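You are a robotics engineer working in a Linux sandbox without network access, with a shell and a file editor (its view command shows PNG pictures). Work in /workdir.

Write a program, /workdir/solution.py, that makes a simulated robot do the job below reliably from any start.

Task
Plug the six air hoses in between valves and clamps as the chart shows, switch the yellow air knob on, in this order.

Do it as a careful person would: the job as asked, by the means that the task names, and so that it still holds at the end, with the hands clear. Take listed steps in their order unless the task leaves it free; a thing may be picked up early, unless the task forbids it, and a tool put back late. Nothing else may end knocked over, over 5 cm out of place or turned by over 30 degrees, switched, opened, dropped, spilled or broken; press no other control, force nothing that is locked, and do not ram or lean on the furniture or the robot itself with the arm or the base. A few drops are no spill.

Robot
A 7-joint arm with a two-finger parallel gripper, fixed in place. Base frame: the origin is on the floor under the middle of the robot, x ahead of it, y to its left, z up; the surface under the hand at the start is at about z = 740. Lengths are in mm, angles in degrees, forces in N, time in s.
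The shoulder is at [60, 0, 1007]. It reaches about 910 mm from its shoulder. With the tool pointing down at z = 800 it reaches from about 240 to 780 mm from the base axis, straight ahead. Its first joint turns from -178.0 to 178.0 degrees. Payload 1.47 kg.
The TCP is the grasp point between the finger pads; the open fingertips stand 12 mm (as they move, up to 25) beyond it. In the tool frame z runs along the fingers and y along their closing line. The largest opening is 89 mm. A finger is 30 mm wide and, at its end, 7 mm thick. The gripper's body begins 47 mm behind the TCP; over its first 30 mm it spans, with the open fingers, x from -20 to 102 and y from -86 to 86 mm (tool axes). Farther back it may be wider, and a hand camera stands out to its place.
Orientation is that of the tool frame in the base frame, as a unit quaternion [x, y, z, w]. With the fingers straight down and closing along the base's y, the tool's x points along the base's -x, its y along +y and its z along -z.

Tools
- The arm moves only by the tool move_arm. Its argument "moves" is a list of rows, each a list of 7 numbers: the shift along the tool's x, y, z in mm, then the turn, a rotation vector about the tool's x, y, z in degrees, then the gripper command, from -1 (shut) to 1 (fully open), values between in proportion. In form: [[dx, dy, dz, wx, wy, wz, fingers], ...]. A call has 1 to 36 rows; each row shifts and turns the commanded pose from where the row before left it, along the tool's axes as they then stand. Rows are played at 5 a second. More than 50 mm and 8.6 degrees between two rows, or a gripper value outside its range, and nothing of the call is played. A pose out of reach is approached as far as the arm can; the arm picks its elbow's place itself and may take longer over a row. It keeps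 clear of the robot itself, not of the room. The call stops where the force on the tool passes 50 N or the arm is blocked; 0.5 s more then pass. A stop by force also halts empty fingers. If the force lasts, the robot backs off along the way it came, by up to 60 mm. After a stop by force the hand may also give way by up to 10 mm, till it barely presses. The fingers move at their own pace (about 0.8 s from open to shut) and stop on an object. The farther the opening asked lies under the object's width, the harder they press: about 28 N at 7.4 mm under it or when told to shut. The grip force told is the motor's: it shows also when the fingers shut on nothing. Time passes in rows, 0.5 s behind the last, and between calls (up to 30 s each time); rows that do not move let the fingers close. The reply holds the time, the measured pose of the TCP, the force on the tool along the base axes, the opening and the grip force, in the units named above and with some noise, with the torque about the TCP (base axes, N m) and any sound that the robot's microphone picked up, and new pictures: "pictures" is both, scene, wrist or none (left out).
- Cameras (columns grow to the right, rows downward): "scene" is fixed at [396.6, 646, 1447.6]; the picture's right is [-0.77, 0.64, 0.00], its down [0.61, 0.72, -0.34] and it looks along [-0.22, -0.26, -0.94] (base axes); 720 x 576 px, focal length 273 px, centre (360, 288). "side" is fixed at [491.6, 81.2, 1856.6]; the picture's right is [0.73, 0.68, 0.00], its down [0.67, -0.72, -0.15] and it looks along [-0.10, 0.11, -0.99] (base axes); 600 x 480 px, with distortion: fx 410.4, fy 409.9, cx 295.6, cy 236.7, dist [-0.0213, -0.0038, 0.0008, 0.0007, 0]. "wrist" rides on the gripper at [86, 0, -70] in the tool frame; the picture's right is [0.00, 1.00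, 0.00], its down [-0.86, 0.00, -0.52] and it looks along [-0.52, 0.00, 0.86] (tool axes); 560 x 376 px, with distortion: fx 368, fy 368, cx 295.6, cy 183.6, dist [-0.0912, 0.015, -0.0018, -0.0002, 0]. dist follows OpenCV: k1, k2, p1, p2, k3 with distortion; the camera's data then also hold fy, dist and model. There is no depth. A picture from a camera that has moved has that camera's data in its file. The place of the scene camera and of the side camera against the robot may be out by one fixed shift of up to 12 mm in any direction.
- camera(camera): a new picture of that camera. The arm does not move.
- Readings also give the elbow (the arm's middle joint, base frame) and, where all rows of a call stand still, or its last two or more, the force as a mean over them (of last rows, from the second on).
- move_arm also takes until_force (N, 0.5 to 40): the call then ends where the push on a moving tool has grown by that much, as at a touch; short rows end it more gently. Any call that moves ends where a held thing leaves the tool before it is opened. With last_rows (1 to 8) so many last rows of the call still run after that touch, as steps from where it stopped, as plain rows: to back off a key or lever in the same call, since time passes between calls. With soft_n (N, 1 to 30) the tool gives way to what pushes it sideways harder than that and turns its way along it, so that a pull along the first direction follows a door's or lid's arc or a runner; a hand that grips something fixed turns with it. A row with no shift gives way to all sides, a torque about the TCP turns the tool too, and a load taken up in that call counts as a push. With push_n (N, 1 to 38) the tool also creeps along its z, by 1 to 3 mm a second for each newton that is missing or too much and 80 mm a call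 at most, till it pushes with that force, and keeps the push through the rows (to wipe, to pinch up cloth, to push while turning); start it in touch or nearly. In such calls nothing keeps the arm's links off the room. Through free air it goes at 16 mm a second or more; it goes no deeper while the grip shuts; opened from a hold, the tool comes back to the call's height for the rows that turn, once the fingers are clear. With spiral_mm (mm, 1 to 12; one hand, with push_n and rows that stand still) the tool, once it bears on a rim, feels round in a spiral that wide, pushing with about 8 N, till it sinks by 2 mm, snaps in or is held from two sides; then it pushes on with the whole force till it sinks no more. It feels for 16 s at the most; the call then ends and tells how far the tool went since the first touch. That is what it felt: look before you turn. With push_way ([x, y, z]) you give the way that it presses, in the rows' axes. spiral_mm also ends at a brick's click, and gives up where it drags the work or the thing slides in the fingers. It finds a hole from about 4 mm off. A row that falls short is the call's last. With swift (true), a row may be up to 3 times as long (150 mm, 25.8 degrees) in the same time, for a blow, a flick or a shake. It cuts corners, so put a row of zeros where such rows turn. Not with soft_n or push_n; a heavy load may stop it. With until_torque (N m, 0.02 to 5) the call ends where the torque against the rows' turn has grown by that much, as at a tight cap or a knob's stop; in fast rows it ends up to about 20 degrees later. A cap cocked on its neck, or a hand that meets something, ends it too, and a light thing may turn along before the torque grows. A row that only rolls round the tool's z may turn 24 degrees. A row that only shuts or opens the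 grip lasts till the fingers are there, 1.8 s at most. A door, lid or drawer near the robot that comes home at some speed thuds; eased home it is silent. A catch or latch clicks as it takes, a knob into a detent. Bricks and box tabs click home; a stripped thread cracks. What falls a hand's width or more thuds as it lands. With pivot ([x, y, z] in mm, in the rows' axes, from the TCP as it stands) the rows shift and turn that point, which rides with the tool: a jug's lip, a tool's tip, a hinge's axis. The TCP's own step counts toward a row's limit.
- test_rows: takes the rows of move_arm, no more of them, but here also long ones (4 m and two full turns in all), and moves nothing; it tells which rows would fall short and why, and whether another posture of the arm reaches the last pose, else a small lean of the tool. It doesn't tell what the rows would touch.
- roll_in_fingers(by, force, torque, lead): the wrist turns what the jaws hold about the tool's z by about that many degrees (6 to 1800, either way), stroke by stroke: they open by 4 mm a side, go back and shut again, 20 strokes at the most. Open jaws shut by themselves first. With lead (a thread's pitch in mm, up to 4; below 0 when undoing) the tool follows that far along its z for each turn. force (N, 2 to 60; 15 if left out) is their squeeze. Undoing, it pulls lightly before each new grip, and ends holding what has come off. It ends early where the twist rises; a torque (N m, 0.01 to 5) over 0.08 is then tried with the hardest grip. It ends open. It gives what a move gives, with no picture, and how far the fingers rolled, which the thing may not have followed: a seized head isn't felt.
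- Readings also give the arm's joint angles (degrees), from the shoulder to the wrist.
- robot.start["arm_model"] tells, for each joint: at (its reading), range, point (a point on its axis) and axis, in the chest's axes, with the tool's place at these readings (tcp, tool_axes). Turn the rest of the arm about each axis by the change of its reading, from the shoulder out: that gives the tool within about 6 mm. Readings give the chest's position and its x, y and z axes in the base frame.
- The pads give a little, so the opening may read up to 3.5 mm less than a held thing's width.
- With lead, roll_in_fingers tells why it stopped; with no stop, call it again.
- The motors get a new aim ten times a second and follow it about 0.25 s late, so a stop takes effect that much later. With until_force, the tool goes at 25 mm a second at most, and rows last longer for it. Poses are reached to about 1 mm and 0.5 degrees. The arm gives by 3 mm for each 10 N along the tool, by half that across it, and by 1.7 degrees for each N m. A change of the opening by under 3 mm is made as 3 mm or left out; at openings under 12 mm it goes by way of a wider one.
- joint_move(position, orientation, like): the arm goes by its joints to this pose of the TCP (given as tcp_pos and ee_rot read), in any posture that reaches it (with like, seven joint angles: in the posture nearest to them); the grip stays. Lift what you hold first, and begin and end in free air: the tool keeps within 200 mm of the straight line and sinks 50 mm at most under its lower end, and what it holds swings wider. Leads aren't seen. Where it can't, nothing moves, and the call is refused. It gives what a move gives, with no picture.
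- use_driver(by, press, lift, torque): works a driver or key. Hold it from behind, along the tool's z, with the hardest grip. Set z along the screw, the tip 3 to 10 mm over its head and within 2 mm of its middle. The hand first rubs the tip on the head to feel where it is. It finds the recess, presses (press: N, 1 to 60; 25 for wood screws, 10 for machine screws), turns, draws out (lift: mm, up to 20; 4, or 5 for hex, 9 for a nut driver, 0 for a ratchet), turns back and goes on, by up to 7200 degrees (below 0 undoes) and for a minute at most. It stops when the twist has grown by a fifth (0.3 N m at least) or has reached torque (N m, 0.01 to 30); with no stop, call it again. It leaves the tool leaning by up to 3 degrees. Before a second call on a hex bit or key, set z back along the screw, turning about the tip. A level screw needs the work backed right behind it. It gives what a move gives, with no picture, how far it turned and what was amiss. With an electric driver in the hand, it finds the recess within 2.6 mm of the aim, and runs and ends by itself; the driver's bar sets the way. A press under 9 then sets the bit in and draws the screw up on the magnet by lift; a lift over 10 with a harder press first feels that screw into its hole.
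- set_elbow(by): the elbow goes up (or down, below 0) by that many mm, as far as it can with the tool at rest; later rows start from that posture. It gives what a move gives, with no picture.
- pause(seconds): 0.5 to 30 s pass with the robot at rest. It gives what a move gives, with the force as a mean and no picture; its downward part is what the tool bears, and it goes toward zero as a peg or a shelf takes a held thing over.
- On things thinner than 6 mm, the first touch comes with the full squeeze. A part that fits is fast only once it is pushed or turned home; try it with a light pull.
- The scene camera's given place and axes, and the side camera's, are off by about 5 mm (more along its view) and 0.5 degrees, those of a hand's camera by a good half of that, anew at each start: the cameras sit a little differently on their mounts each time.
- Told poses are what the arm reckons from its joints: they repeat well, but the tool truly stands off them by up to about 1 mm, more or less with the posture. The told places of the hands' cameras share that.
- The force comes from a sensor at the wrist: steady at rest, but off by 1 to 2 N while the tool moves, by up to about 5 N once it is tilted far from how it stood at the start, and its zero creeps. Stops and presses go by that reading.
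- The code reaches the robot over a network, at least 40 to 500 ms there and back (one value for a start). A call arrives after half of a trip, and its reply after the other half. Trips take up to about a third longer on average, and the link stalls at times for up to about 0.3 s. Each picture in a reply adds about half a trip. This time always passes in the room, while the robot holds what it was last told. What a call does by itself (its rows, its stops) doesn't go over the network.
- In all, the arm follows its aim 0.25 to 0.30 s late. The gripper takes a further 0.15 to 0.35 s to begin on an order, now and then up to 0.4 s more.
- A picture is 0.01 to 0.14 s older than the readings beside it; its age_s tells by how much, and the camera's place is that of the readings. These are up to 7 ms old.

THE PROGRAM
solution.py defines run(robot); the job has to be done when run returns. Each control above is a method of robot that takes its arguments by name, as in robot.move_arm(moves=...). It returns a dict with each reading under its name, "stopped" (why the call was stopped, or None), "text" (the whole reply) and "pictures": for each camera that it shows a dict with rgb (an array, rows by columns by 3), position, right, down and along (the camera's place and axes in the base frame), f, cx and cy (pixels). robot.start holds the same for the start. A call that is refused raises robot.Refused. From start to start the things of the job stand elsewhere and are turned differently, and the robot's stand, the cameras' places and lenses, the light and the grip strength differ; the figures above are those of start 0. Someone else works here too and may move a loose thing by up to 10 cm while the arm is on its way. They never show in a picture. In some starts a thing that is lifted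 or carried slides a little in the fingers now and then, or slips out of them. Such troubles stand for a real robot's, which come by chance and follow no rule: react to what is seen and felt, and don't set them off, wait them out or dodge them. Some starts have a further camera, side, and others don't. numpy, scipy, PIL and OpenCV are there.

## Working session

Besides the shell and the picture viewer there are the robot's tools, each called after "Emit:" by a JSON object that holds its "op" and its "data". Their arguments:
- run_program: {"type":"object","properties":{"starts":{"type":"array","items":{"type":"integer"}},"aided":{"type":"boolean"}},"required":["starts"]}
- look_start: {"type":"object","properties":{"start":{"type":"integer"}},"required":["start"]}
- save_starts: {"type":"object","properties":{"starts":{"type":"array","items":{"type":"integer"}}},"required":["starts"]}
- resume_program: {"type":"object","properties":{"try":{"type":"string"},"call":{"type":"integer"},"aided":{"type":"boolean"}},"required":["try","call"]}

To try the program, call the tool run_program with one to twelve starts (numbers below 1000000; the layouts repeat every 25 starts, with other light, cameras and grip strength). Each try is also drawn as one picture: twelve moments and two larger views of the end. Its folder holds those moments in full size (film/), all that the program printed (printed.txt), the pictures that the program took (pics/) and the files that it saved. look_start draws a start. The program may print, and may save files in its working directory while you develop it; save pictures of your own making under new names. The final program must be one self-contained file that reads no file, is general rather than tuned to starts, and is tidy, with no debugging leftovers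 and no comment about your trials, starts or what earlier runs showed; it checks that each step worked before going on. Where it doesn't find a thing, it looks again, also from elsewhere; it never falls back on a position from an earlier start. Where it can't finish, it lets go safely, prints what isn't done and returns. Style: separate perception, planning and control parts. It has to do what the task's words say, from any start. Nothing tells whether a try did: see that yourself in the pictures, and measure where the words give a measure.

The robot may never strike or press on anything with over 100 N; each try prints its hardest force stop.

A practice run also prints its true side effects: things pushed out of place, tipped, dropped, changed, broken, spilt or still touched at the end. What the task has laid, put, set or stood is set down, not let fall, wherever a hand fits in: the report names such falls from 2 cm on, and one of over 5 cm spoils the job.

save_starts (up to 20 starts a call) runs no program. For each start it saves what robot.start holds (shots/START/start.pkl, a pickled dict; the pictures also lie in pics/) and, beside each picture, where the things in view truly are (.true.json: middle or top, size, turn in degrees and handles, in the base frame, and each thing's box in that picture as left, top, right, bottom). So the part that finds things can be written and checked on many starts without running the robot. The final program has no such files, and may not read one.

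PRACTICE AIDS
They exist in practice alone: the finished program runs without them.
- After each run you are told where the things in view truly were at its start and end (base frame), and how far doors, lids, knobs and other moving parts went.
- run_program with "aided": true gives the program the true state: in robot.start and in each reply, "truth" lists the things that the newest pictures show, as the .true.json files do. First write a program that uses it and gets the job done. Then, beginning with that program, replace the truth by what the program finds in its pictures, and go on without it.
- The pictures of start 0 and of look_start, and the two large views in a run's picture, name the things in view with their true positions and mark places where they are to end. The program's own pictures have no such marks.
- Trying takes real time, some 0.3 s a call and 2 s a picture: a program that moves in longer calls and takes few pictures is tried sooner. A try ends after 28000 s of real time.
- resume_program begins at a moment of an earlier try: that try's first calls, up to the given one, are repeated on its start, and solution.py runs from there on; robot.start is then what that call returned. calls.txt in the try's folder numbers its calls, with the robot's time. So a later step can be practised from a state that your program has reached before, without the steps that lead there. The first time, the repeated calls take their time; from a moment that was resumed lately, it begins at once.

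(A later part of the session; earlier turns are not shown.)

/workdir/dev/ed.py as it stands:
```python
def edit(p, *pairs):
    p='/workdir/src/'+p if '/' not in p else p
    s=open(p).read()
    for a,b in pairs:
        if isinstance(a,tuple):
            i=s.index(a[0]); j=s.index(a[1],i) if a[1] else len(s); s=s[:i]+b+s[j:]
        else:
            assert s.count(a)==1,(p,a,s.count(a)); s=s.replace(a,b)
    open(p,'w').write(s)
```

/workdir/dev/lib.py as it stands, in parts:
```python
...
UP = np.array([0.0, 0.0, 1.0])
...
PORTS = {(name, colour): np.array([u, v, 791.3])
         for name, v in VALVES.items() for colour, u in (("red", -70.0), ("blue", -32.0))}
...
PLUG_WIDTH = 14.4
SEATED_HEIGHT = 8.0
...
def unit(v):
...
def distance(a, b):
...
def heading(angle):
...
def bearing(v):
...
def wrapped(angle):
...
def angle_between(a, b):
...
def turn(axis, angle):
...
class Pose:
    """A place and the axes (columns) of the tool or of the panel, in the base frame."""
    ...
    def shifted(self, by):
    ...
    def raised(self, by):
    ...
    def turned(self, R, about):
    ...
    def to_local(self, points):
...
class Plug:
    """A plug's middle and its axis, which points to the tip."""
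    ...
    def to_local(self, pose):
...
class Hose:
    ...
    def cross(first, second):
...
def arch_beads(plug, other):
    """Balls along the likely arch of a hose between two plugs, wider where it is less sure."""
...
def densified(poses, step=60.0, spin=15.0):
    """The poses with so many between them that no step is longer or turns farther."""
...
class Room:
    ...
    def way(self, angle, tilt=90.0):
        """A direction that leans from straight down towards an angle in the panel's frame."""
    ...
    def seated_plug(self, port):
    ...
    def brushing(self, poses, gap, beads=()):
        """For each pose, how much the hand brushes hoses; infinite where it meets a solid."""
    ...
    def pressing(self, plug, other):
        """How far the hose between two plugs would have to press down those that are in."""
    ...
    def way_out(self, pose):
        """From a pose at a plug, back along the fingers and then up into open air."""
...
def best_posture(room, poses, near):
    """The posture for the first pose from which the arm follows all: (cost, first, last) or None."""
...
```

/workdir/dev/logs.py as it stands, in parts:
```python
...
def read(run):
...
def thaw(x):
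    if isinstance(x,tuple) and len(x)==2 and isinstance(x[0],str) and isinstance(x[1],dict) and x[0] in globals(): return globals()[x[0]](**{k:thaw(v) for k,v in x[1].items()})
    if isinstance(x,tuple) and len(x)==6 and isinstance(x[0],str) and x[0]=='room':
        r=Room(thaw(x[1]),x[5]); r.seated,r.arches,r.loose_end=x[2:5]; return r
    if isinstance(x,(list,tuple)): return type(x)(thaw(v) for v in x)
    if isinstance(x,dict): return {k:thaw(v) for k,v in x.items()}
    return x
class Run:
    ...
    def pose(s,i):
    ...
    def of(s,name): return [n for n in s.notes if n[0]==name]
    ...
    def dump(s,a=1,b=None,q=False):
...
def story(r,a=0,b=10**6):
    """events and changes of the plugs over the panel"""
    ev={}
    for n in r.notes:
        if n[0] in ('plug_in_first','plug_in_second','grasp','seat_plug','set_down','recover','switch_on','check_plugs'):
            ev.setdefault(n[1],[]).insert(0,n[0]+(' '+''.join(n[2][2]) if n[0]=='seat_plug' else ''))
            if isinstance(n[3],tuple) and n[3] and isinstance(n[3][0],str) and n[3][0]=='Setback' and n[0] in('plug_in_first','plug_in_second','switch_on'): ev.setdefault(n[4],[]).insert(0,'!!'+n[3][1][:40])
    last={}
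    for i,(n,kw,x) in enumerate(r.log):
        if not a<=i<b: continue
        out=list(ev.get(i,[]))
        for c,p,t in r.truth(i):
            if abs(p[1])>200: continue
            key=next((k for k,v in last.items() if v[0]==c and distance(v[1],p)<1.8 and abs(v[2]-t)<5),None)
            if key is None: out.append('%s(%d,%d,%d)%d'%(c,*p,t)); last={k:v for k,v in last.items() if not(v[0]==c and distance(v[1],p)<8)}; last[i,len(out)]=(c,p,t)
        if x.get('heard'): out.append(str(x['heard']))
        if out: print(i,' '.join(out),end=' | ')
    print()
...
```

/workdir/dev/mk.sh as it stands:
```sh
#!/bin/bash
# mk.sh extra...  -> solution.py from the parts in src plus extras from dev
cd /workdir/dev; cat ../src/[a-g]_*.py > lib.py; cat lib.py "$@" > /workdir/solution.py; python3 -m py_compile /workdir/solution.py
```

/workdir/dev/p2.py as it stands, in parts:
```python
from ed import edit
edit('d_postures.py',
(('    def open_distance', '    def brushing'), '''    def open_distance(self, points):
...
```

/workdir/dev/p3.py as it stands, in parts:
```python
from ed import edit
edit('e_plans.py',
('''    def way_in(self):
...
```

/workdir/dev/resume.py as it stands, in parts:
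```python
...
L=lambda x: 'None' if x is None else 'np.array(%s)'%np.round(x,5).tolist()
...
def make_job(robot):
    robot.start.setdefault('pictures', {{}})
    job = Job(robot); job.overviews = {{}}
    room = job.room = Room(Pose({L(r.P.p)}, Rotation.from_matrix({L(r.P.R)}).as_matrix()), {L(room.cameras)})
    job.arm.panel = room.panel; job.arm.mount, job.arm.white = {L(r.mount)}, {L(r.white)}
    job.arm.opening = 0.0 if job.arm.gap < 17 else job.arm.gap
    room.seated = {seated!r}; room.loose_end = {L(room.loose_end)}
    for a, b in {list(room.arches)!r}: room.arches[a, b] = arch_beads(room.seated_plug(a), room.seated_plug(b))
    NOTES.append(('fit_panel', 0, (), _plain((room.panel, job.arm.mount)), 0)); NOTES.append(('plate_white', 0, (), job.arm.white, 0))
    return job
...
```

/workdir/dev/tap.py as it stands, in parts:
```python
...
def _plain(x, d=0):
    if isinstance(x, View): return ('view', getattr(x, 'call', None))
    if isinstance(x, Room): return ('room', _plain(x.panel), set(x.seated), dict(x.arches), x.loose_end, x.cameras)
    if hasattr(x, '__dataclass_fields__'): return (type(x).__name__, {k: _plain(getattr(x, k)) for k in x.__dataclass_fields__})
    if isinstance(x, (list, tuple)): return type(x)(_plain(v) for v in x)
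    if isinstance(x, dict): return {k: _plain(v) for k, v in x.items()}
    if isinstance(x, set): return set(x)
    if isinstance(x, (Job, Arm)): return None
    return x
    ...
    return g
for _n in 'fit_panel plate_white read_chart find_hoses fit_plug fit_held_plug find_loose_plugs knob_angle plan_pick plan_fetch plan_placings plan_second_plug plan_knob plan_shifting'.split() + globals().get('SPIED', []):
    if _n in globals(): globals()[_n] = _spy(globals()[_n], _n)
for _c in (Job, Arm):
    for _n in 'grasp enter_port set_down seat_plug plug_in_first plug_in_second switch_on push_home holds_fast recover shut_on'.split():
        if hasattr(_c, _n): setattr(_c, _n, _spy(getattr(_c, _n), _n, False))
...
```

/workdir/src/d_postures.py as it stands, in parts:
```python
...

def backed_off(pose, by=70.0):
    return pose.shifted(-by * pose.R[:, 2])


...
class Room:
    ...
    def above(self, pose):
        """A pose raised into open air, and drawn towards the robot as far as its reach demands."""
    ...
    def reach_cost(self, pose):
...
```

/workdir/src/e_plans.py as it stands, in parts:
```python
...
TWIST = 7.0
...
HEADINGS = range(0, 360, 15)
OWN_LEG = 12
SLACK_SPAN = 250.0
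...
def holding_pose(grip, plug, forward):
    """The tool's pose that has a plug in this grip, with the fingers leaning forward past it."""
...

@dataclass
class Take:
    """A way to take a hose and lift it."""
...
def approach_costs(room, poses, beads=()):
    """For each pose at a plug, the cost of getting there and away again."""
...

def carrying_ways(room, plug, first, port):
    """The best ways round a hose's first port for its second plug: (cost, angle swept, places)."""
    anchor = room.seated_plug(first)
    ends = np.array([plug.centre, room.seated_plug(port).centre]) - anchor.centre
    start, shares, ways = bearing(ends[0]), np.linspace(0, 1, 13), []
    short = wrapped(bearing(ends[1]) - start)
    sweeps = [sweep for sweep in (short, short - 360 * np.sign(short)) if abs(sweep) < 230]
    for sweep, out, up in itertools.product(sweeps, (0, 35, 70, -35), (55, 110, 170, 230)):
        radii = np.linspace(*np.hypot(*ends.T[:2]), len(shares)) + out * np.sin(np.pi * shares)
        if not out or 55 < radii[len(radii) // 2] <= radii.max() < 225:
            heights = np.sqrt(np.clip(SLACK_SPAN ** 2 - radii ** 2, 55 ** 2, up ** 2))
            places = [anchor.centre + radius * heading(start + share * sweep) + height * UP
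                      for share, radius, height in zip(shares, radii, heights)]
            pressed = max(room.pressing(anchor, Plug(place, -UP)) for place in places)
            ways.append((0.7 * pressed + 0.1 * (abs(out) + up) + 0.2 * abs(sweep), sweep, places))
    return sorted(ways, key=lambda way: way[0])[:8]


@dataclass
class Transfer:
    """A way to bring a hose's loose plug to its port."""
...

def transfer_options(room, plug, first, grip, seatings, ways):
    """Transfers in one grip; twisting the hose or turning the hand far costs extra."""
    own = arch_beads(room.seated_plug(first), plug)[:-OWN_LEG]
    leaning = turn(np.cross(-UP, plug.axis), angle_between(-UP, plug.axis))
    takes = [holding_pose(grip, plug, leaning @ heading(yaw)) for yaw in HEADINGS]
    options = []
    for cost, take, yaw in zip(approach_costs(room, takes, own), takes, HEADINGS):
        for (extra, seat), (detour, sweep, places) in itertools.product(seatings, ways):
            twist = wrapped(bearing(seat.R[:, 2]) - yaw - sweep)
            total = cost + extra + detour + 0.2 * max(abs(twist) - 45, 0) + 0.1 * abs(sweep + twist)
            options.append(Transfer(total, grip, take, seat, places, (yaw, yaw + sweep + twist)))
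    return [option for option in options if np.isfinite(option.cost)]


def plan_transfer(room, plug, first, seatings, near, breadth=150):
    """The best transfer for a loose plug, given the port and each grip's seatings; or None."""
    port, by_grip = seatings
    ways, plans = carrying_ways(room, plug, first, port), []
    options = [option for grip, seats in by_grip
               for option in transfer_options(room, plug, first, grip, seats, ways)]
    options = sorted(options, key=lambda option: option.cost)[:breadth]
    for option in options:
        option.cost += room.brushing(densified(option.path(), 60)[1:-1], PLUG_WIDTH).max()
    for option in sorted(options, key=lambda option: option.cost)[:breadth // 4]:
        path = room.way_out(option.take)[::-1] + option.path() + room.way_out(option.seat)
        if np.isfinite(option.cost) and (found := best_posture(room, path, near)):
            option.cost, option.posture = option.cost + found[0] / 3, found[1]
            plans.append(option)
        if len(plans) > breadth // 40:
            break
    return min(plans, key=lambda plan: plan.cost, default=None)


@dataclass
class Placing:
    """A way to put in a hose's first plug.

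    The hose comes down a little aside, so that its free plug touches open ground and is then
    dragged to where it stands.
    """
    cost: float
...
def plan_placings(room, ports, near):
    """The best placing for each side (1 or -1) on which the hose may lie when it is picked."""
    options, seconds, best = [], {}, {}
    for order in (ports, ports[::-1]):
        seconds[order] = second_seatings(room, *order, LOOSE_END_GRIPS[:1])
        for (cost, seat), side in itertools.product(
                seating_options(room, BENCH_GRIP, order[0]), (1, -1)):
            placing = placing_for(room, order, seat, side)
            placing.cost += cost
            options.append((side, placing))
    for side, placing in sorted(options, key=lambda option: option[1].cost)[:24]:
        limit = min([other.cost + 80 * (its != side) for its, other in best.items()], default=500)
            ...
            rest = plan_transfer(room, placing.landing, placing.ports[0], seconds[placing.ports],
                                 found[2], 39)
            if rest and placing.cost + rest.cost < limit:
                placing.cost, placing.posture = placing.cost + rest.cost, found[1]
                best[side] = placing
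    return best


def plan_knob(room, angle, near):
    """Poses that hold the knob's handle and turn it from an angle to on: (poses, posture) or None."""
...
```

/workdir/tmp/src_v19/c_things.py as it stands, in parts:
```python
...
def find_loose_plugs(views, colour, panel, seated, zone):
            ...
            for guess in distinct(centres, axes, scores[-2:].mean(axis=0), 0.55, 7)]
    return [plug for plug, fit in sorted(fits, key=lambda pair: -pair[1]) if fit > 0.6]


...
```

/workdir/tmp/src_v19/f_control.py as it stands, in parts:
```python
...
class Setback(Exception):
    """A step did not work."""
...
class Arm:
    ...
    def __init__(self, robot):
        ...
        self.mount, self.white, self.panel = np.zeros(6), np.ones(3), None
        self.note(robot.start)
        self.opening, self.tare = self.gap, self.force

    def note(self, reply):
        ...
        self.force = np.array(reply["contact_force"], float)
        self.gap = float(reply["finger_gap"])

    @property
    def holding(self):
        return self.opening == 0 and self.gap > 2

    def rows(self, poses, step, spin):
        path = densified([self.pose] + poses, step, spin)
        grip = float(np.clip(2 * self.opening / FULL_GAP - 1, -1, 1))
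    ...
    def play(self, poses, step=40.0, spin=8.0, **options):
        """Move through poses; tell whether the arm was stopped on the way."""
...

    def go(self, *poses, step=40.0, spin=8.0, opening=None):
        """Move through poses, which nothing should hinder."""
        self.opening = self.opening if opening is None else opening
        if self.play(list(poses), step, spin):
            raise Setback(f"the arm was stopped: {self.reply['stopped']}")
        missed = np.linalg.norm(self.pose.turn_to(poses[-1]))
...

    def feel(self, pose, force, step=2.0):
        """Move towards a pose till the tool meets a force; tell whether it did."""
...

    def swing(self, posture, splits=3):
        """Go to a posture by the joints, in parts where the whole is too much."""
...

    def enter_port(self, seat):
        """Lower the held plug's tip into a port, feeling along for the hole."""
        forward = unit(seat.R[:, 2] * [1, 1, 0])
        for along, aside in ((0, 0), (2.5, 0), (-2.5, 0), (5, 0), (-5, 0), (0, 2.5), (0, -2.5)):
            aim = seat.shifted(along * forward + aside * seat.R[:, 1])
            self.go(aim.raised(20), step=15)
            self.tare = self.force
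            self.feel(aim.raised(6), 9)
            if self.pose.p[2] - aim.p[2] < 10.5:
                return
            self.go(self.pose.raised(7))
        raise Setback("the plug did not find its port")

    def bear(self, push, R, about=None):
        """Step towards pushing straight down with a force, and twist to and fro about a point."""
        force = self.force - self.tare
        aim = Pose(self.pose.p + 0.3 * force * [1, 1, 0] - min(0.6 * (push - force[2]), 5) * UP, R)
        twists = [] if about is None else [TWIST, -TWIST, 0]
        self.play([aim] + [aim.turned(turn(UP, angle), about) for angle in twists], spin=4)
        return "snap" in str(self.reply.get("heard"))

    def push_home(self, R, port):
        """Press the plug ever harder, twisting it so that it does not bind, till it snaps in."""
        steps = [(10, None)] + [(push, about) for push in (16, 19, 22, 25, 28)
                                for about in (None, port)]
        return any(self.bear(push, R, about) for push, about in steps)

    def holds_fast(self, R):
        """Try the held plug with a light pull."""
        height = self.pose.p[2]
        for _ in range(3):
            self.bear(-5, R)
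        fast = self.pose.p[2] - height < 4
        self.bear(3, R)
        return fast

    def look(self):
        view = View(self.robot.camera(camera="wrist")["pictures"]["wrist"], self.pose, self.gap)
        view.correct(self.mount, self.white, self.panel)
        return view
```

```bash
cd /workdir/dev; cat > /tmp/e.py <<'EOF'
import sys; sys.path.insert(0,'/workdir/dev')
from ed import edit
edit('e_plans.py',
(('def carrying_ways','@dataclass\nclass Transfer'),'''def carrying_ways(room, plug, first, port):
    """The best ways round a hose's first port for its second plug: {angle swept: [(cost, places)]}."""
    anchor = room.seated_plug(first)
    ends = np.array([plug.centre, room.seated_plug(port).centre]) - anchor.centre
    start, shares, ways = bearing(ends[0]), np.linspace(0, 1, 13), {}
    short = wrapped(bearing(ends[1]) - start)
    sweeps = [sweep for sweep in (short, short - 360 * np.sign(short)) if abs(sweep) < 230]
    for sweep, out, up in itertools.product(sweeps, (0, 35, 70, -35), (55, 110, 170, 230)):
        radii = np.linspace(*np.hypot(*ends.T[:2]), len(shares)) + out * np.sin(np.pi * shares)
        if not out or 55 < radii[len(radii) // 2] <= radii.max() < 225:
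            heights = np.sqrt(np.clip(SLACK_SPAN ** 2 - radii ** 2, 55 ** 2, up ** 2))
            places = [anchor.centre + radius * heading(start + share * sweep) + height * UP
                      for share, radius, height in zip(shares, radii, heights)]
            pressed = max(room.pressing(anchor, Plug(place, -UP)) for place in places)
            cost = 0.7 * pressed + 0.1 * (abs(out) + up) + 0.2 * abs(sweep)
            ways.setdefault(sweep, []).append((cost, places))
    return {sweep: sorted(found, key=lambda way: way[0])[:6] for sweep, found in ways.items()}


'''),
(('def transfer_options','@dataclass\nclass Placing'),'''def transfer_options(room, plug, first, grip, seatings, ways):
    """Transfers in one grip, in groups that differ only in their way through the air.

    Twisting the hose or turning the hand far costs extra.
    """
    own = arch_beads(room.seated_plug(first), plug)[:-OWN_LEG]
    leaning = turn(np.cross(-UP, plug.axis), angle_between(-UP, plug.axis))
    takes = [holding_pose(grip, plug, leaning @ heading(yaw)) for yaw in HEADINGS]
    groups = []
    for cost, take, yaw in zip(approach_costs(room, takes, own), takes, HEADINGS):
        for (extra, seat), sweep in itertools.product(seatings, ways):
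            twist = wrapped(bearing(seat.R[:, 2]) - yaw - sweep)
            total = cost + extra + 0.2 * max(abs(twist) - 45, 0) + 0.1 * abs(sweep + twist)
            if np.isfinite(total):
                groups.append([Transfer(total + detour, grip, take, seat, places,
                                        (yaw, yaw + sweep + twist)) for detour, places in ways[sweep]])
    return groups


def plan_transfer(room, plug, first, seatings, near, limit=600.0, patience=60):
    """The best transfer for a loose plug, given the port and each grip's seatings; or None."""
    port, by_grip = seatings
    ways, best = carrying_ways(room, plug, first, port), None
    groups = [group for grip, seats in by_grip
              for group in transfer_options(room, plug, first, grip, seats, ways)]
    for group in sorted(groups, key=lambda group: group[0].cost)[:patience]:
        if group[0].cost + 20 > limit:
            break
        for option in group:
            brushed = room.brushing(densified(option.path(), 60)[1:-1], PLUG_WIDTH).max()
            option.cost += brushed
            if brushed < 5:
                break
        option = min(group[:group.index(option) + 1], key=lambda other: other.cost)
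        path = room.way_out(option.take)[::-1] + option.path() + room.way_out(option.seat)
        found = best_posture(room, path, near) if option.cost + 20 < limit else None
        if found and option.cost + found[0] / 3 < limit:
            option.cost, option.posture = option.cost + found[0] / 3, found[1]
            best, limit = option, option.cost
    return best


'''),
('''                                 found[2], 39)
            if rest and placing.cost + rest.cost < limit:
''','''                                 found[2], limit - placing.cost, 15)
            if rest:
'''),
('@dataclass\nclass Transfer','@dataclass(eq=False)\nclass Transfer'))
EOF
python3 /tmp/e.py; ./mk.sh tap.py; (python3 t6.py 0 > /tmp/o0 &  python3 t6.py 13 > /tmp/o13; wait); cat /tmp/o0 /tmp/o13
```

```text
== start 0 robot at [-518.  105. 1007.]
1 B blue 11.4s
  -1 B cost 95 psi 15 land [64. 61.] | cost 33 slant 42 psi -90>-60 spin 30 via [ 16.  73. 853.] 1.2s
   1 1 cost 151 psi -165 land [-88. 110.] | cost 81 slant 42 psi -135>60 spin -165 via [ 23. 109. 854.] 4.1s
2 A blue 6.4s
  -1 A cost 135 psi -15 land [ 76. 179.] | cost 106 slant 42 psi -75>0 spin 75 via [-56. 167. 853.] 5.0s
   1 A cost 144 psi -105 land [-35. 116.] | cost 71 slant 42 psi -60>0 spin 60 via [-85.  48. 853.] 4.0s
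1 B red 13.8s
  -1 1 cost 184 psi 0 land [-46. 124.] | cost 141 slant 36 psi -90>-90 spin -0 via [ 75. 126. 854.] 6.2s
   1 1 cost 152 psi -90 land [-145.   10.] | cost 89 slant 42 psi 45>75 spin 30 via [-57. -83. 854.] 1.4s
2 A red 1.9s
  -1 2 cost 132 psi 90 land [-145.   38.] | cost 74 slant 42 psi -75>-90 spin -15 via [-77. 145. 854.] 1.5s
3 C blue 4.7s
   1 C cost 121 psi -15 land [  50. -194.] | cost 76 slant 42 psi 45>30 spin -15 via [ -44. -154.  853.] 1.9s
3 C red 3.6s
  -1 3 cost 227 psi 90 land [-145.  -10.] | cost 135 slant 42 psi 45>75 spin 30 via [-124. -171.  854.] 2.6s
knob ([[-0.87, 0.0, -0.5], [0.5, -0.0, -0.87]], array([ 117.,   31., -117.,  125.,   58.,   60.,  110.]))
== start 13 robot at [-532.  158. 1007.]
1 B blue 10.3s
  -1 B cost 98 psi 15 land [64. 61.] | cost 35 slant 42 psi -90>-60 spin 30 via [ 16.  73. 853.] 1.3s
2 A blue 6.6s
  -1 A cost 135 psi -15 land [ 76. 179.] | cost 110 slant 42 psi -75>0 spin 75 via [-56. 167. 853.] 7.1s
   1 A cost 175 psi -90 land [-34.  98.] | cost 65 slant 42 psi -30>0 spin 30 via [-76.  34. 853.] 2.0s
1 B red 9.4s
  -1 1 cost 180 psi 30 land [-74. 132.] | cost 147 slant 36 psi -60>-90 spin -30 via [ 60. 152. 854.] 5.2s
   1 1 cost 185 psi -90 land [-145.   10.] | cost 98 slant 42 psi 15>75 spin 60 via [-57. -83. 854.] 1.8s
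2 A red 1.9s
  -1 2 cost 132 psi 90 land [-145.   38.] | cost 74 slant 42 psi -75>-90 spin -15 via [-77. 145. 854.] 1.8s
3 C blue 4.9s
   1 C cost 128 psi -15 land [  50. -194.] | cost 76 slant 42 psi 30>30 spin -0 via [ -44. -154.  853.] 1.9s
3 C red 7.5s
  -1 3 cost 413 psi 90 land [-145.  -10.] | cost 289 slant 42 psi 30>60 spin 30 via [-124. -171.  854.] 6.9s
knob ([[-0.87, 0.0, -0.5], [0.5, -0.0, -0.87]], array([ 72.,  -9., -62., 120.,  14.,  40., 135.]))
```

```bash
cd /workdir/dev; python3 - <<'EOF'
from logs import *
import collections
c=collections.Counter(); st=collections.Counter()
for run in ['019_start0','019_start1','019_start15','019_start17','020_start1','014_start0','014_start1','014_start15','014_start17']:
    log,_=read(run)
    for n,kw,r in log:
        if r.get('heard'): c[str(r['heard'])]+=1
        if r.get('stopped'): st[r['stopped'][:90]]+=1
    print(run,[r['grasp_force'] for n,kw,r in log if r.get('finger_gap',99)<16][:3])
print(c); print(st.most_common(12))
r=Run('019_start0'); r.dump(18,50)
EOF
```

```text
019_start0 [27.7, 28.0, 28.2]
019_start1 [27.7, 27.9, 27.6]
019_start15 [27.6, 27.6, 27.8]
019_start17 [28.0, 28.5, 27.7]
020_start1 [28.0, 27.3, 28.1]
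014_start0 [28.1, 22.5]
014_start1 []
014_start15 [27.8, 27.8, 27.7]
014_start17 [27.8, 27.6, 28.3]
Counter({'snap': 17, 'pop, pop, thud': 1, 'pop': 1})
[('stopped in row 10: the force on the tool changed by as much as was asked; the commanded po', 25), ('stopped in row 9: the force on the tool changed by as much as was asked; the commanded pos', 9), ('stopped in row 8: the force on the tool changed by as much as was asked; the commanded pos', 6), ('stopped in row 7: the force on the tool changed by as much as was asked; the commanded pos', 4), ('stopped in row 6: the force on the tool changed by as much as was asked; the commanded pos', 4), ('stopped in row 5: the force on the tool changed by as much as was asked; the commanded pos', 1), ('stopped in row 4: the held thing left the tool; the commanded pose is now the measured one', 1), ('stopped in row 15: the force on the tool changed by as much as was asked; the commanded po', 1), ('stopped in row 4: the force on the tool changed by as much as was asked; the commanded pos', 1)]Traceback (most recent call last):
  File "<stdin>", line 11, in <module>
  File "/workdir/dev/logs.py", line 33, in __init__
    s.name=run; s.log,notes=read(run); s.notes=[(n,a,thaw(args),thaw(r),b) for n,a,args,r,b in notes]
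                                                                ~~~~^^^
  File "/workdir/dev/logs.py", line 29, in thaw
    if isinstance(x,dict): return {k:thaw(v) for k,v in x.items()}
                                     ~~~~^^^
  File "/workdir/dev/logs.py", line 25, in thaw
    if isinstance(x,tuple) and len(x)==2 and isinstance(x[0],str) and isinstance(x[1],dict) and x[0] in globals(): return globals()[x[0]](**{k:thaw(v) for k,v in x[1].items()})
                                                                                                                          ~~~~~~~~~~~~~~~^^^^^^^^^^^^^^^^^^^^^^^^^^^^^^^^^^^^^^^
TypeError: Placing.__init__() got an unexpected keyword argument 'port'. Did you mean 'ports'?
```

```bash
cd /workdir/dev; python3 - <<'EOF'
from logs import *
r=Run('019_start17'); r.dump(40,72); print(open('/workdir/runs/019_start17/calls.txt').read()[:300])
print([ (i) for i,(n,kw,x) in enumerate(r.log) if 'refused' in x])
r=Run('019_start0');print([ (i) for i,(n,kw,x) in enumerate(r.log) if 'refused' in x])
EOF
```

```text
Traceback (most recent call last):
  File "<stdin>", line 2, in <module>
  File "/workdir/dev/logs.py", line 33, in __init__
    s.name=run; s.log,notes=read(run); s.notes=[(n,a,thaw(args),thaw(r),b) for n,a,args,r,b in notes]
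                                                                ~~~~^^^
  File "/workdir/dev/logs.py", line 29, in thaw
    if isinstance(x,dict): return {k:thaw(v) for k,v in x.items()}
                                     ~~~~^^^
  File "/workdir/dev/logs.py", line 25, in thaw
    if isinstance(x,tuple) and len(x)==2 and isinstance(x[0],str) and isinstance(x[1],dict) and x[0] in globals(): return globals()[x[0]](**{k:thaw(v) for k,v in x[1].items()})
                                                                                                                          ~~~~~~~~~~~~~~~^^^^^^^^^^^^^^^^^^^^^^^^^^^^^^^^^^^^^^^
TypeError: Placing.__init__() got an unexpected keyword argument 'port'. Did you mean 'ports'?
```

```bash
cd /workdir/dev; cat > /tmp/e.py <<'EOF'
import sys; sys.path.insert(0,'/workdir/dev')
from ed import edit
edit('/workdir/dev/logs.py',
("return globals()[x[0]](**{k:thaw(v) for k,v in x[1].items()})","\n        try: return globals()[x[0]](**{k:thaw(v) for k,v in x[1].items()})\n        except TypeError: return {k:thaw(v) for k,v in x[1].items()}"),
("r.seated,r.arches,r.loose_end=x[2:5]; return r","r.seated,r.arches=x[2:4]; r.loose_arches=x[4] if isinstance(x[4],dict) else {}; return r"),
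("('plug_in_first','plug_in_second','grasp',","('plug_in_first','plug_in_second','unplug','grasp',"))
edit('/workdir/dev/tap.py',
("x.loose_end","dict(x.loose_arches)"),
("plan_second_plug plan_knob plan_shifting","plan_transfer plan_knob"),
("holds_fast recover shut_on","holds_fast recover shut_on unplug check_plugs withdraw"))
edit('/workdir/dev/resume.py',
("; room.loose_end = {L(room.loose_end)}","; room.loose_arches = {{{', '.join('%r: %s'%(k,L(v)) for k,v in room.loose_arches.items())}}}"))
EOF
python3 /tmp/e.py; python3 - <<'EOF'
from logs import *
r=Run('019_start0'); r.dump(18,42); print([ (i) for i,(n,kw,x) in enumerate(r.log) if 'refused' in x])
r=Run('019_start17'); r.dump(44,72)
print([ (i) for i,(n,kw,x) in enumerate(r.log) if 'refused' in x])
EOF
```

```text
18 move 9 3 t 37.4 [-86.9 325.8 767.1] psi -65 tilt 54 cam -65 F [-0.  -0.8  0.4] gap 27.9  stopped in row 9: the force on the tool changed by as much a 
19 move 1  t 38.5 [-86.9 326.1 768.2] psi -65 tilt 54 cam -65 F [ 0.2 -0.8  0. ] gap 27.9   
20 move 1  t 39.9 [-87.  326.  768.1] psi -64 tilt 54 cam -65 F [ 0.1 -0.6 -0.1] gap 14.4   
21 move 16  t 44.1 [ -90.9  359.5 1098.5] psi -65 tilt 54 cam -65 F [-0.  -0.4 -0.3] gap 14.4   
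22 join 0  t 46.8 [  14.5  -21.1 1183.6] psi 30 tilt 36 cam -150 F [ 0.1 -0.3  0.1] gap 14.4   
23 move 19  t 51.4 [ 16.9  -9.9 872.9] psi 29 tilt 36 cam -150 F [ 0.4 -0.4  0. ] gap 14.4   
24 camera b[ 41.  81. 774.]9 b[ 32.  -1. 849.]8
25 move 3  t 53.3 [ 16.8  -9.8 842.6] psi 31 tilt 37 cam -150 F [ 0.6 -0.7  0.2] gap 14.4   
26 move 8 9 t 55.9 [ 16.5  -9.5 835.9] psi 31 tilt 37 cam -150 F [ 0.4 -0.4  0.7] gap 14.4  stopped in row 8: the force on the tool changed by as much a 
27 move 1  t 56.9 [ 16.2  -9.5 842.9] psi 31 tilt 36 cam -150 F [ 0.5 -0.4  0.1] gap 14.4   
28 move 1  t 57.9 [ 19.3  -9.  842.8] psi 30 tilt 36 cam -150 F [ 0.6 -0.3  0.1] gap 14.4   
29 move 8 9 t 60.3 [ 20.4  -8.  832. ] psi 31 tilt 37 cam -150 F [1.1 0.3 8.6] gap 14.4   
30 move 1  t 61.4 [ 20.9  -7.5 832.2] psi 31 tilt 36 cam -150 F [ 0.8  1.1 10.4] gap 14.4   
31 move 1  t 62.5 [ 21.4  -7.6 831.2] psi 31 tilt 37 cam -150 F [-0.6  1.4 14.5] gap 14.4   
32 move 9  t 65.1 [ 22.1  -6.8 830.3] psi 30 tilt 36 cam -150 F [ 2.5  1.  14.1] gap 14.4   
33 move 1  t 66.2 [ 22.7  -6.9 830.1] psi 31 tilt 36 cam -150 F [-0.7  1.  19.4] gap 14.4   
34 move 9  t 68.8 [ 23.2  -6.  829.6] psi 31 tilt 36 cam -150 F [ 3.1  1.5 17.5] gap 14.4   
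35 move 1  t 69.8 [ 23.7  -5.9 829.4] psi 31 tilt 36 cam -150 F [ 0.6  1.1 20.7] gap 14.4   
36 move 9  t 72.6 [ 25.8  -4.8 828.2] psi 31 tilt 37 cam -150 F [ 5.9  1.4 19.1] gap 14.4   
37 move 1  t 73.7 [ 26.5  -4.8 828. ] psi 31 tilt 36 cam -150 F [ 1.2  2.3 25.4] gap 14.4   
38 move 9  t 76.5 [ 28.   -3.8 827.6] psi 31 tilt 36 cam -150 F [ 3.3  2.8 24.6] gap 14.4   
39 move 1  t 77.5 [ 28.3  -3.3 827.1] psi 31 tilt 36 cam -150 F [ 1.1  2.9 27.4] gap 14.4   
40 move 9  t 80.2 [ 29.4  -2.1 826.7] psi 31 tilt 36 cam -150 F [ 4.5  3.2 25.9] gap 14.8   
41 move 1  t 81.3 [ 27.7  -1.5 828.2] psi 31 tilt 35 cam -150 F [ 7.6 -1.2  3.5] gap 14.8   
[]
44 join 0  t 91.0 [  61.4  -80.5 1056.4] psi 97 tilt 41 cam -59 F [ 0.2 -0.1 -0.3] gap 27.9   
45 move 7  t 93.4 [ 61.  -78.9 875.5] psi 97 tilt 41 cam -58 F [ 0.3 -0.4 -0.1] gap 27.9   
46 camera b[ 54. -16. 799.]18 b[-32.  48. 801.]1
47 move 3  t 95.7 [ 57.1 -51.8 849.4] psi 93 tilt 34 cam -63 F [0.1 0.  0.3] gap 27.9   
48 move 8 4 t 98.2 [ 53.7 -29.1 827.8] psi 89 tilt 28 cam -67 F [-0.1 -0.3  0.2] gap 27.9   
49 move 1  t 99.9 [ 53.7 -29.1 827.8] psi 89 tilt 28 cam -67 F [-0.2 -0.2  0.1] gap 14.3   
50 move 7  t 102.2 [ 37.  -15.5 879.2] psi 105 tilt 36 cam -75 F [ 0.3 -0.2 -0.1] gap 14.3   
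51 camera b[ 32.   1. 852.]6 b[-32.  48. 801.]1
52 move 3  t 104.2 [ 36.4 -13.8 842.5] psi 103 tilt 36 cam -75 F [ 0.2 -0.2 -0.1] gap 14.3   
53 move 7 9 t 106.4 [ 36.5 -14.6 833.9] psi 103 tilt 37 cam -75 F [-0.1 -0.1  7.8] gap 14.3   
54 move 1  t 107.5 [ 35.3 -14.  836.3] psi 103 tilt 36 cam -75 F [ 0.  -0.4 -0.1] gap 14.3   
55 move 1  t 108.6 [ 35.5 -11.2 843.7] psi 103 tilt 36 cam -75 F [-0.1 -0.2 -0.4] gap 14.3   
56 move 8 9 t 111.3 [ 36.2 -13.2 834. ] psi 104 tilt 37 cam -75 F [-0.9 -1.6  1.4] gap 14.3  stopped in row 8: the force on the tool changed by as much a 
57 move 1  t 112.4 [ 36.8 -11.8 840.9] psi 104 tilt 37 cam -75 F [ 0.  -0.6 -0.4] gap 14.3   
58 move 1  t 113.4 [ 36.3 -16.7 842.7] psi 104 tilt 37 cam -75 F [ 0.1 -0.1 -0.3] gap 14.3   
59 move 7 9 t 115.5 [ 37.  -16.6 837.5] psi 104 tilt 37 cam -75 F [-0.   0.1  0.7] gap 14.3  stopped in row 6: the force on the tool changed by as much a 
60 move 1  t 116.6 [ 36.7 -16.3 844.7] psi 103 tilt 36 cam -75 F [ 0.  -0.2 -0.4] gap 14.3   
61 move 1  t 117.7 [ 34.9  -8.6 842.6] psi 104 tilt 36 cam -75 F [ 0.1 -0.5 -0.1] gap 14.3   
62 move 7 9 t 119.8 [ 34.9 -10.  837.4] psi 103 tilt 37 cam -75 F [ 0.1 -0.6  0.6] gap 14.3  stopped in row 6: the force on the tool changed by as much a 
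63 move 1  t 120.9 [ 34.9  -9.1 844.9] psi 103 tilt 37 cam -75 F [ 0.1 -0.3 -0.2] gap 14.3   
64 move 1  t 122.0 [ 37.2 -18.9 842.3] psi 104 tilt 37 cam -75 F [ 0.3 -0.3 -0.2] gap 14.3   
65 move 7 9 t 124.2 [ 37.4 -19.4 837.5] psi 104 tilt 37 cam -75 F [-0.5 -0.4  0.4] gap 14.3  stopped in row 7: the force on the tool changed by as much a 
66 move 1  t 125.2 [ 37.4 -19.1 844.4] psi 104 tilt 36 cam -75 F [ 0.4 -0.5 -0.2] gap 14.3   
67 move 1  t 126.4 [ 34.2 -14.5 842.7] psi 104 tilt 37 cam -75 F [-0.2 -0.2  0. ] gap 14.3   
68 move 7 9 t 128.9 [ 35.  -13.7 834.2] psi 103 tilt 37 cam -74 F [1.1 1.4 1.5] gap 14.3  stopped in row 7: the force on the tool changed by as much a 
69 move 1  t 130.0 [ 32.8 -14.9 841.1] psi 103 tilt 36 cam -75 F [ 0.1 -0.1 -0.1] gap 14.3   
70 move 1  t 131.1 [ 39.5 -13.3 842.9] psi 104 tilt 37 cam -75 F [ 0.  -0.3 -0.3] gap 14.3   
71 move 7 9 t 133.3 [ 39.2 -13.4 837.3] psi 104 tilt 37 cam -75 F [-0.6 -0.4  0.2] gap 14.3  stopped in row 6: the force on the tool changed by as much a 
[156]
```

```bash
cd /workdir/dev; cat > /tmp/e.py <<'EOF'
import sys; sys.path.insert(0,'/workdir/dev')
from ed import edit
edit('f_control.py',
('''        self.note(robot.start)
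        self.opening, self.tare''','''        self.sounds = ""
        self.note(robot.start)
        self.opening, self.tare'''),
('''        self.gap = float(reply["finger_gap"])
''','''        self.gap = float(reply["finger_gap"])
        self.sounds += str(reply.get("heard") or "")

    def heard(self, sound):
        """Whether there was such a sound since this was last asked."""
        before, self.sounds = self.sounds, self.sounds.replace(sound, "")
        return before != self.sounds
'''),
('''    def go(self, *poses, step=40.0, spin=8.0, opening=None):
        """Move through poses, which nothing should hinder."""
        self.opening = self.opening if opening is None else opening
        if self.play(list(poses), step, spin):
''','''    def go(self, *poses, step=40.0, spin=8.0, opening=None, **options):
        """Move through poses, which nothing should hinder."""
        self.opening = self.opening if opening is None else opening
        if self.play(list(poses), step, spin, **options):
'''),
('''    def feel(self, pose, force, step=2.0):''','''    def creep(self, *poses):
        """Move through poses near the hoses, so gently that catching on one pulls no plug out."""
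        self.go(*poses, step=20, spin=6, until_force=6)

    def feel(self, pose, force, step=2.0):'''),
('''    def swing(self,''','''    def wait(self, seconds):
        self.note(self.robot.pause(seconds=seconds))

    def swing(self,'''),
(('    def enter_port','    def look(self)'),'''    def enter_port(self, seat):
        """Lower the held plug's tip into a port, feeling about for the hole."""
        for along, aside in ((0, 0), (3, 0), (-3, 0), (6, 0), (1.5, 2.5), (1.5, -2.5), (-6, 0)):
            aim = seat.shifted(along * leaning(seat) + aside * seat.R[:, 1])
            self.go(aim.raised(20), step=15)
            self.tare = self.force
            self.feel(aim.raised(6), 9)
            if self.pose.p[2] - aim.p[2] < 11.7:
                return
            self.go(self.pose.raised(7))
        raise Setback("the plug did not find its port")

    def bear(self, push, seat, about=None):
        """Step towards pushing down with a force, and twist to and fro about a point.

        The hand gives way along its closing line. Across that it keeps over the seat, since the
        plug could swivel between the pads.
        """
        force, forward, side = self.force - self.tare, leaning(seat), seat.R[:, 1]
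        shift = (0.25 * (force @ side) * side - np.clip(0.6 * (push - force[2]), -5, 5) * UP
                 + (0.1 * force + 0.7 * (seat.p - self.pose.p)) @ forward * forward)
        aim = Pose(self.pose.p + shift, seat.R)
        twists = [] if about is None else [TWIST, -TWIST, 0]
        self.play([aim] + [aim.turned(turn(UP, angle), about) for angle in twists], spin=4)

    def push_home(self, seat, port):
        """Press the plug ever harder, twisting it so that it does not bind; tell if it snapped in."""
        self.heard("snap")
        self.bear(4, seat)
        self.bear(10, seat)
        for along, push in ((0, 16), (0, 19), (-2, 17), (2, 17), (0, 22), (-3.5, 19), (3.5, 19),
                            (0, 25)):
            for about in (None, port):
                self.bear(push, seat.shifted(along * leaning(seat)), about)
                if self.heard("snap"):
                    return True
        return False

    def ease(self):
        """Take the push off the held plug."""
        for _ in range(3):
            if abs(self.force[2] - self.tare[2]) > 4:
                self.bear(2, self.pose)

    def holds_fast(self):
        """Try the held plug with a light pull."""
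        low = self.pose
        self.feel(low.raised(7), 4, step=0.7)
        fast = self.pose.p[2] - low.p[2] < 5.5
        self.go(low, step=2)
        return fast

    def pull_out(self, port):
        """Draw the held plug out of its port."""
        seat, self.tare = self.pose, self.force
        for pull, about in itertools.product((10, 14, 18, 22, 26), (None, None, port)):
            self.bear(-pull, seat, about)
            if self.heard("pop") or self.pose.p[2] - seat.p[2] > 12:
                return
        self.ease()
        raise Setback("the plug did not come out")

'''))
edit('d_postures.py',
('def backed_off(','''def leaning(pose):
    """The level direction in which the fingers lean."""
    return unit(pose.R[:, 2] * [1, 1, 0])


def backed_off('''))
edit('e_plans.py',
('''    leaning = turn(np.cross(-UP, plug.axis), angle_between(-UP, plug.axis))
    takes = [holding_pose(grip, plug, leaning @ heading(yaw)) for yaw in HEADINGS]''',
'''    tilt = turn(np.cross(-UP, plug.axis), angle_between(-UP, plug.axis))
    takes = [holding_pose(grip, plug, tilt @ heading(yaw)) for yaw in HEADINGS]'''),
('''def plan_knob(''','''def plan_exits(room, pose, opening):
    """Ways from a plug into open air that differ in where they rise, the clearest first."""
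    exits = []
    for back, aside in itertools.product((70, 120, 170), (0, 40, -40)):
        out = backed_off(pose, back).shifted(aside * pose.R[:, 1])
        way = [backed_off(pose, 40), out, room.above(out)]
        cost = (room.brushing(densified(way, 45), opening).max() + room.reach_cost(out) / 2
                + 0.3 * (back + abs(aside)))
        exits.append((cost, way))
    return [way for cost, way in sorted(exits, key=lambda way: way[0]) if np.isfinite(cost)]


def plan_knob('''))
edit('c_things.py',
('''    return [plug for plug, fit in sorted(fits, key=lambda pair: -pair[1]) if fit > 0.6]
''','''    homes = np.reshape([PORTS[port] + SEATED_HEIGHT * UP for port in seated], (-1, 3))
    return [plug for plug, fit in sorted(fits, key=lambda pair: -pair[1])
            if fit > 0.6 and distance(panel.to_local(plug.centre), homes).min(initial=99) > 12]
'''))
EOF
python3 /tmp/e.py; python3 - <<'EOF'
from logs import *
for run in ['019_start0','019_start1','019_start15','019_start17']:
    r=Run(run)
    for n in r.of('fit_held_plug'):
        i=n[1]-1; pose=r.pose(i); prior=n[2][2]; seen,fit=n[3]
        tr=[t for t in r.log[i][2].get('truth',[]) if 'plug' in t['name'] and distance(t['centre'],pose.p)<45]
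        if not tr: continue
        c=pose.to_local(np.array(tr[0]['centre'])); ax=prior.axis; un=np.array([-ax[2],0,ax[0]])
        print(run,i,'slant %.0f'%np.degrees(np.arcsin(ax[0])),'fit %.2f'%fit,'true-prior along/under',np.round([(c-prior.centre)@ax,(c-prior.centre)@un],1),'true-seen',np.round([(c-seen.centre)@ax,(c-seen.centre)@un],1),'tilt',tr[0]['tilt'],'seen-prior ang %.1f'%(np.degrees(np.arcsin(seen.axis[0])-np.arcsin(ax[0]))))
EOF
```

```text
019_start0 24 slant 35 fit 0.92 true-prior along/under [-1.1 -2.1] true-seen [ 0.1 -2.3] tilt 8 seen-prior ang 0.8
019_start0 89 slant 36 fit 0.91 true-prior along/under [-0.8 -1.6] true-seen [ 0.2 -1.7] tilt 6 seen-prior ang 1.1
019_start1 26 slant 35 fit 0.89 true-prior along/under [-0.9 -1.6] true-seen [ 0.3 -2.3] tilt 2 seen-prior ang 0.0
019_start15 39 slant 36 fit 0.91 true-prior along/under [-1.1 -1.4] true-seen [ 0.5 -1.9] tilt 3 seen-prior ang 0.4
019_start15 64 slant 36 fit 0.88 true-prior along/under [2.3 0.4] true-seen [1.4 0.3] tilt 1 seen-prior ang -1.0
019_start15 208 slant 35 fit 0.88 true-prior along/under [ 0.3 -0.2] true-seen [ 1.6 -0.8] tilt 2 seen-prior ang 0.5
019_start17 25 slant 35 fit 0.88 true-prior along/under [-0.9 -0.7] true-seen [ 0.7 -1.6] tilt 2 seen-prior ang 0.3
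019_start17 51 slant 36 fit 0.86 true-prior along/under [2.4 1.4] true-seen [2.2 1.2] tilt 6 seen-prior ang 0.8
019_start17 93 slant 36 fit 0.86 true-prior along/under [1.2 0.3] true-seen [ 1.1 -0.2] tilt 3 seen-prior ang 0.9
019_start17 160 slant 37 fit 0.87 true-prior along/under [-1.3 -0.3] true-seen [ 0.4 -1.1] tilt 5 seen-prior ang 0.2
019_start17 191 slant 36 fit 0.88 true-prior along/under [-0.1 -0.5] true-seen [ 1.  -1.2] tilt 2 seen-prior ang -0.4
019_start17 240 slant 35 fit 0.91 true-prior along/under [-1.  -0.7] true-seen [ 1.2 -1.4] tilt 1 seen-prior ang 0.2
019_start17 267 slant 36 fit 0.87 true-prior along/under [ 0.7 -0.5] true-seen [ 0.6 -0.6] tilt 2 seen-prior ang 0.7
019_start17 294 slant 35 fit 0.89 true-prior along/under [-2.1 -1.5] true-seen [-0.1 -2.4] tilt 2 seen-prior ang -0.1
019_start17 327 slant 36 fit 0.84 true-prior along/under [0.4 0.9] true-seen [0.8 0.2] tilt 2 seen-prior ang -0.7
019_start17 365 slant 35 fit 0.88 true-prior along/under [-1.2 -1.1] true-seen [ 0.9 -1.8] tilt 2 seen-prior ang 0.4
```

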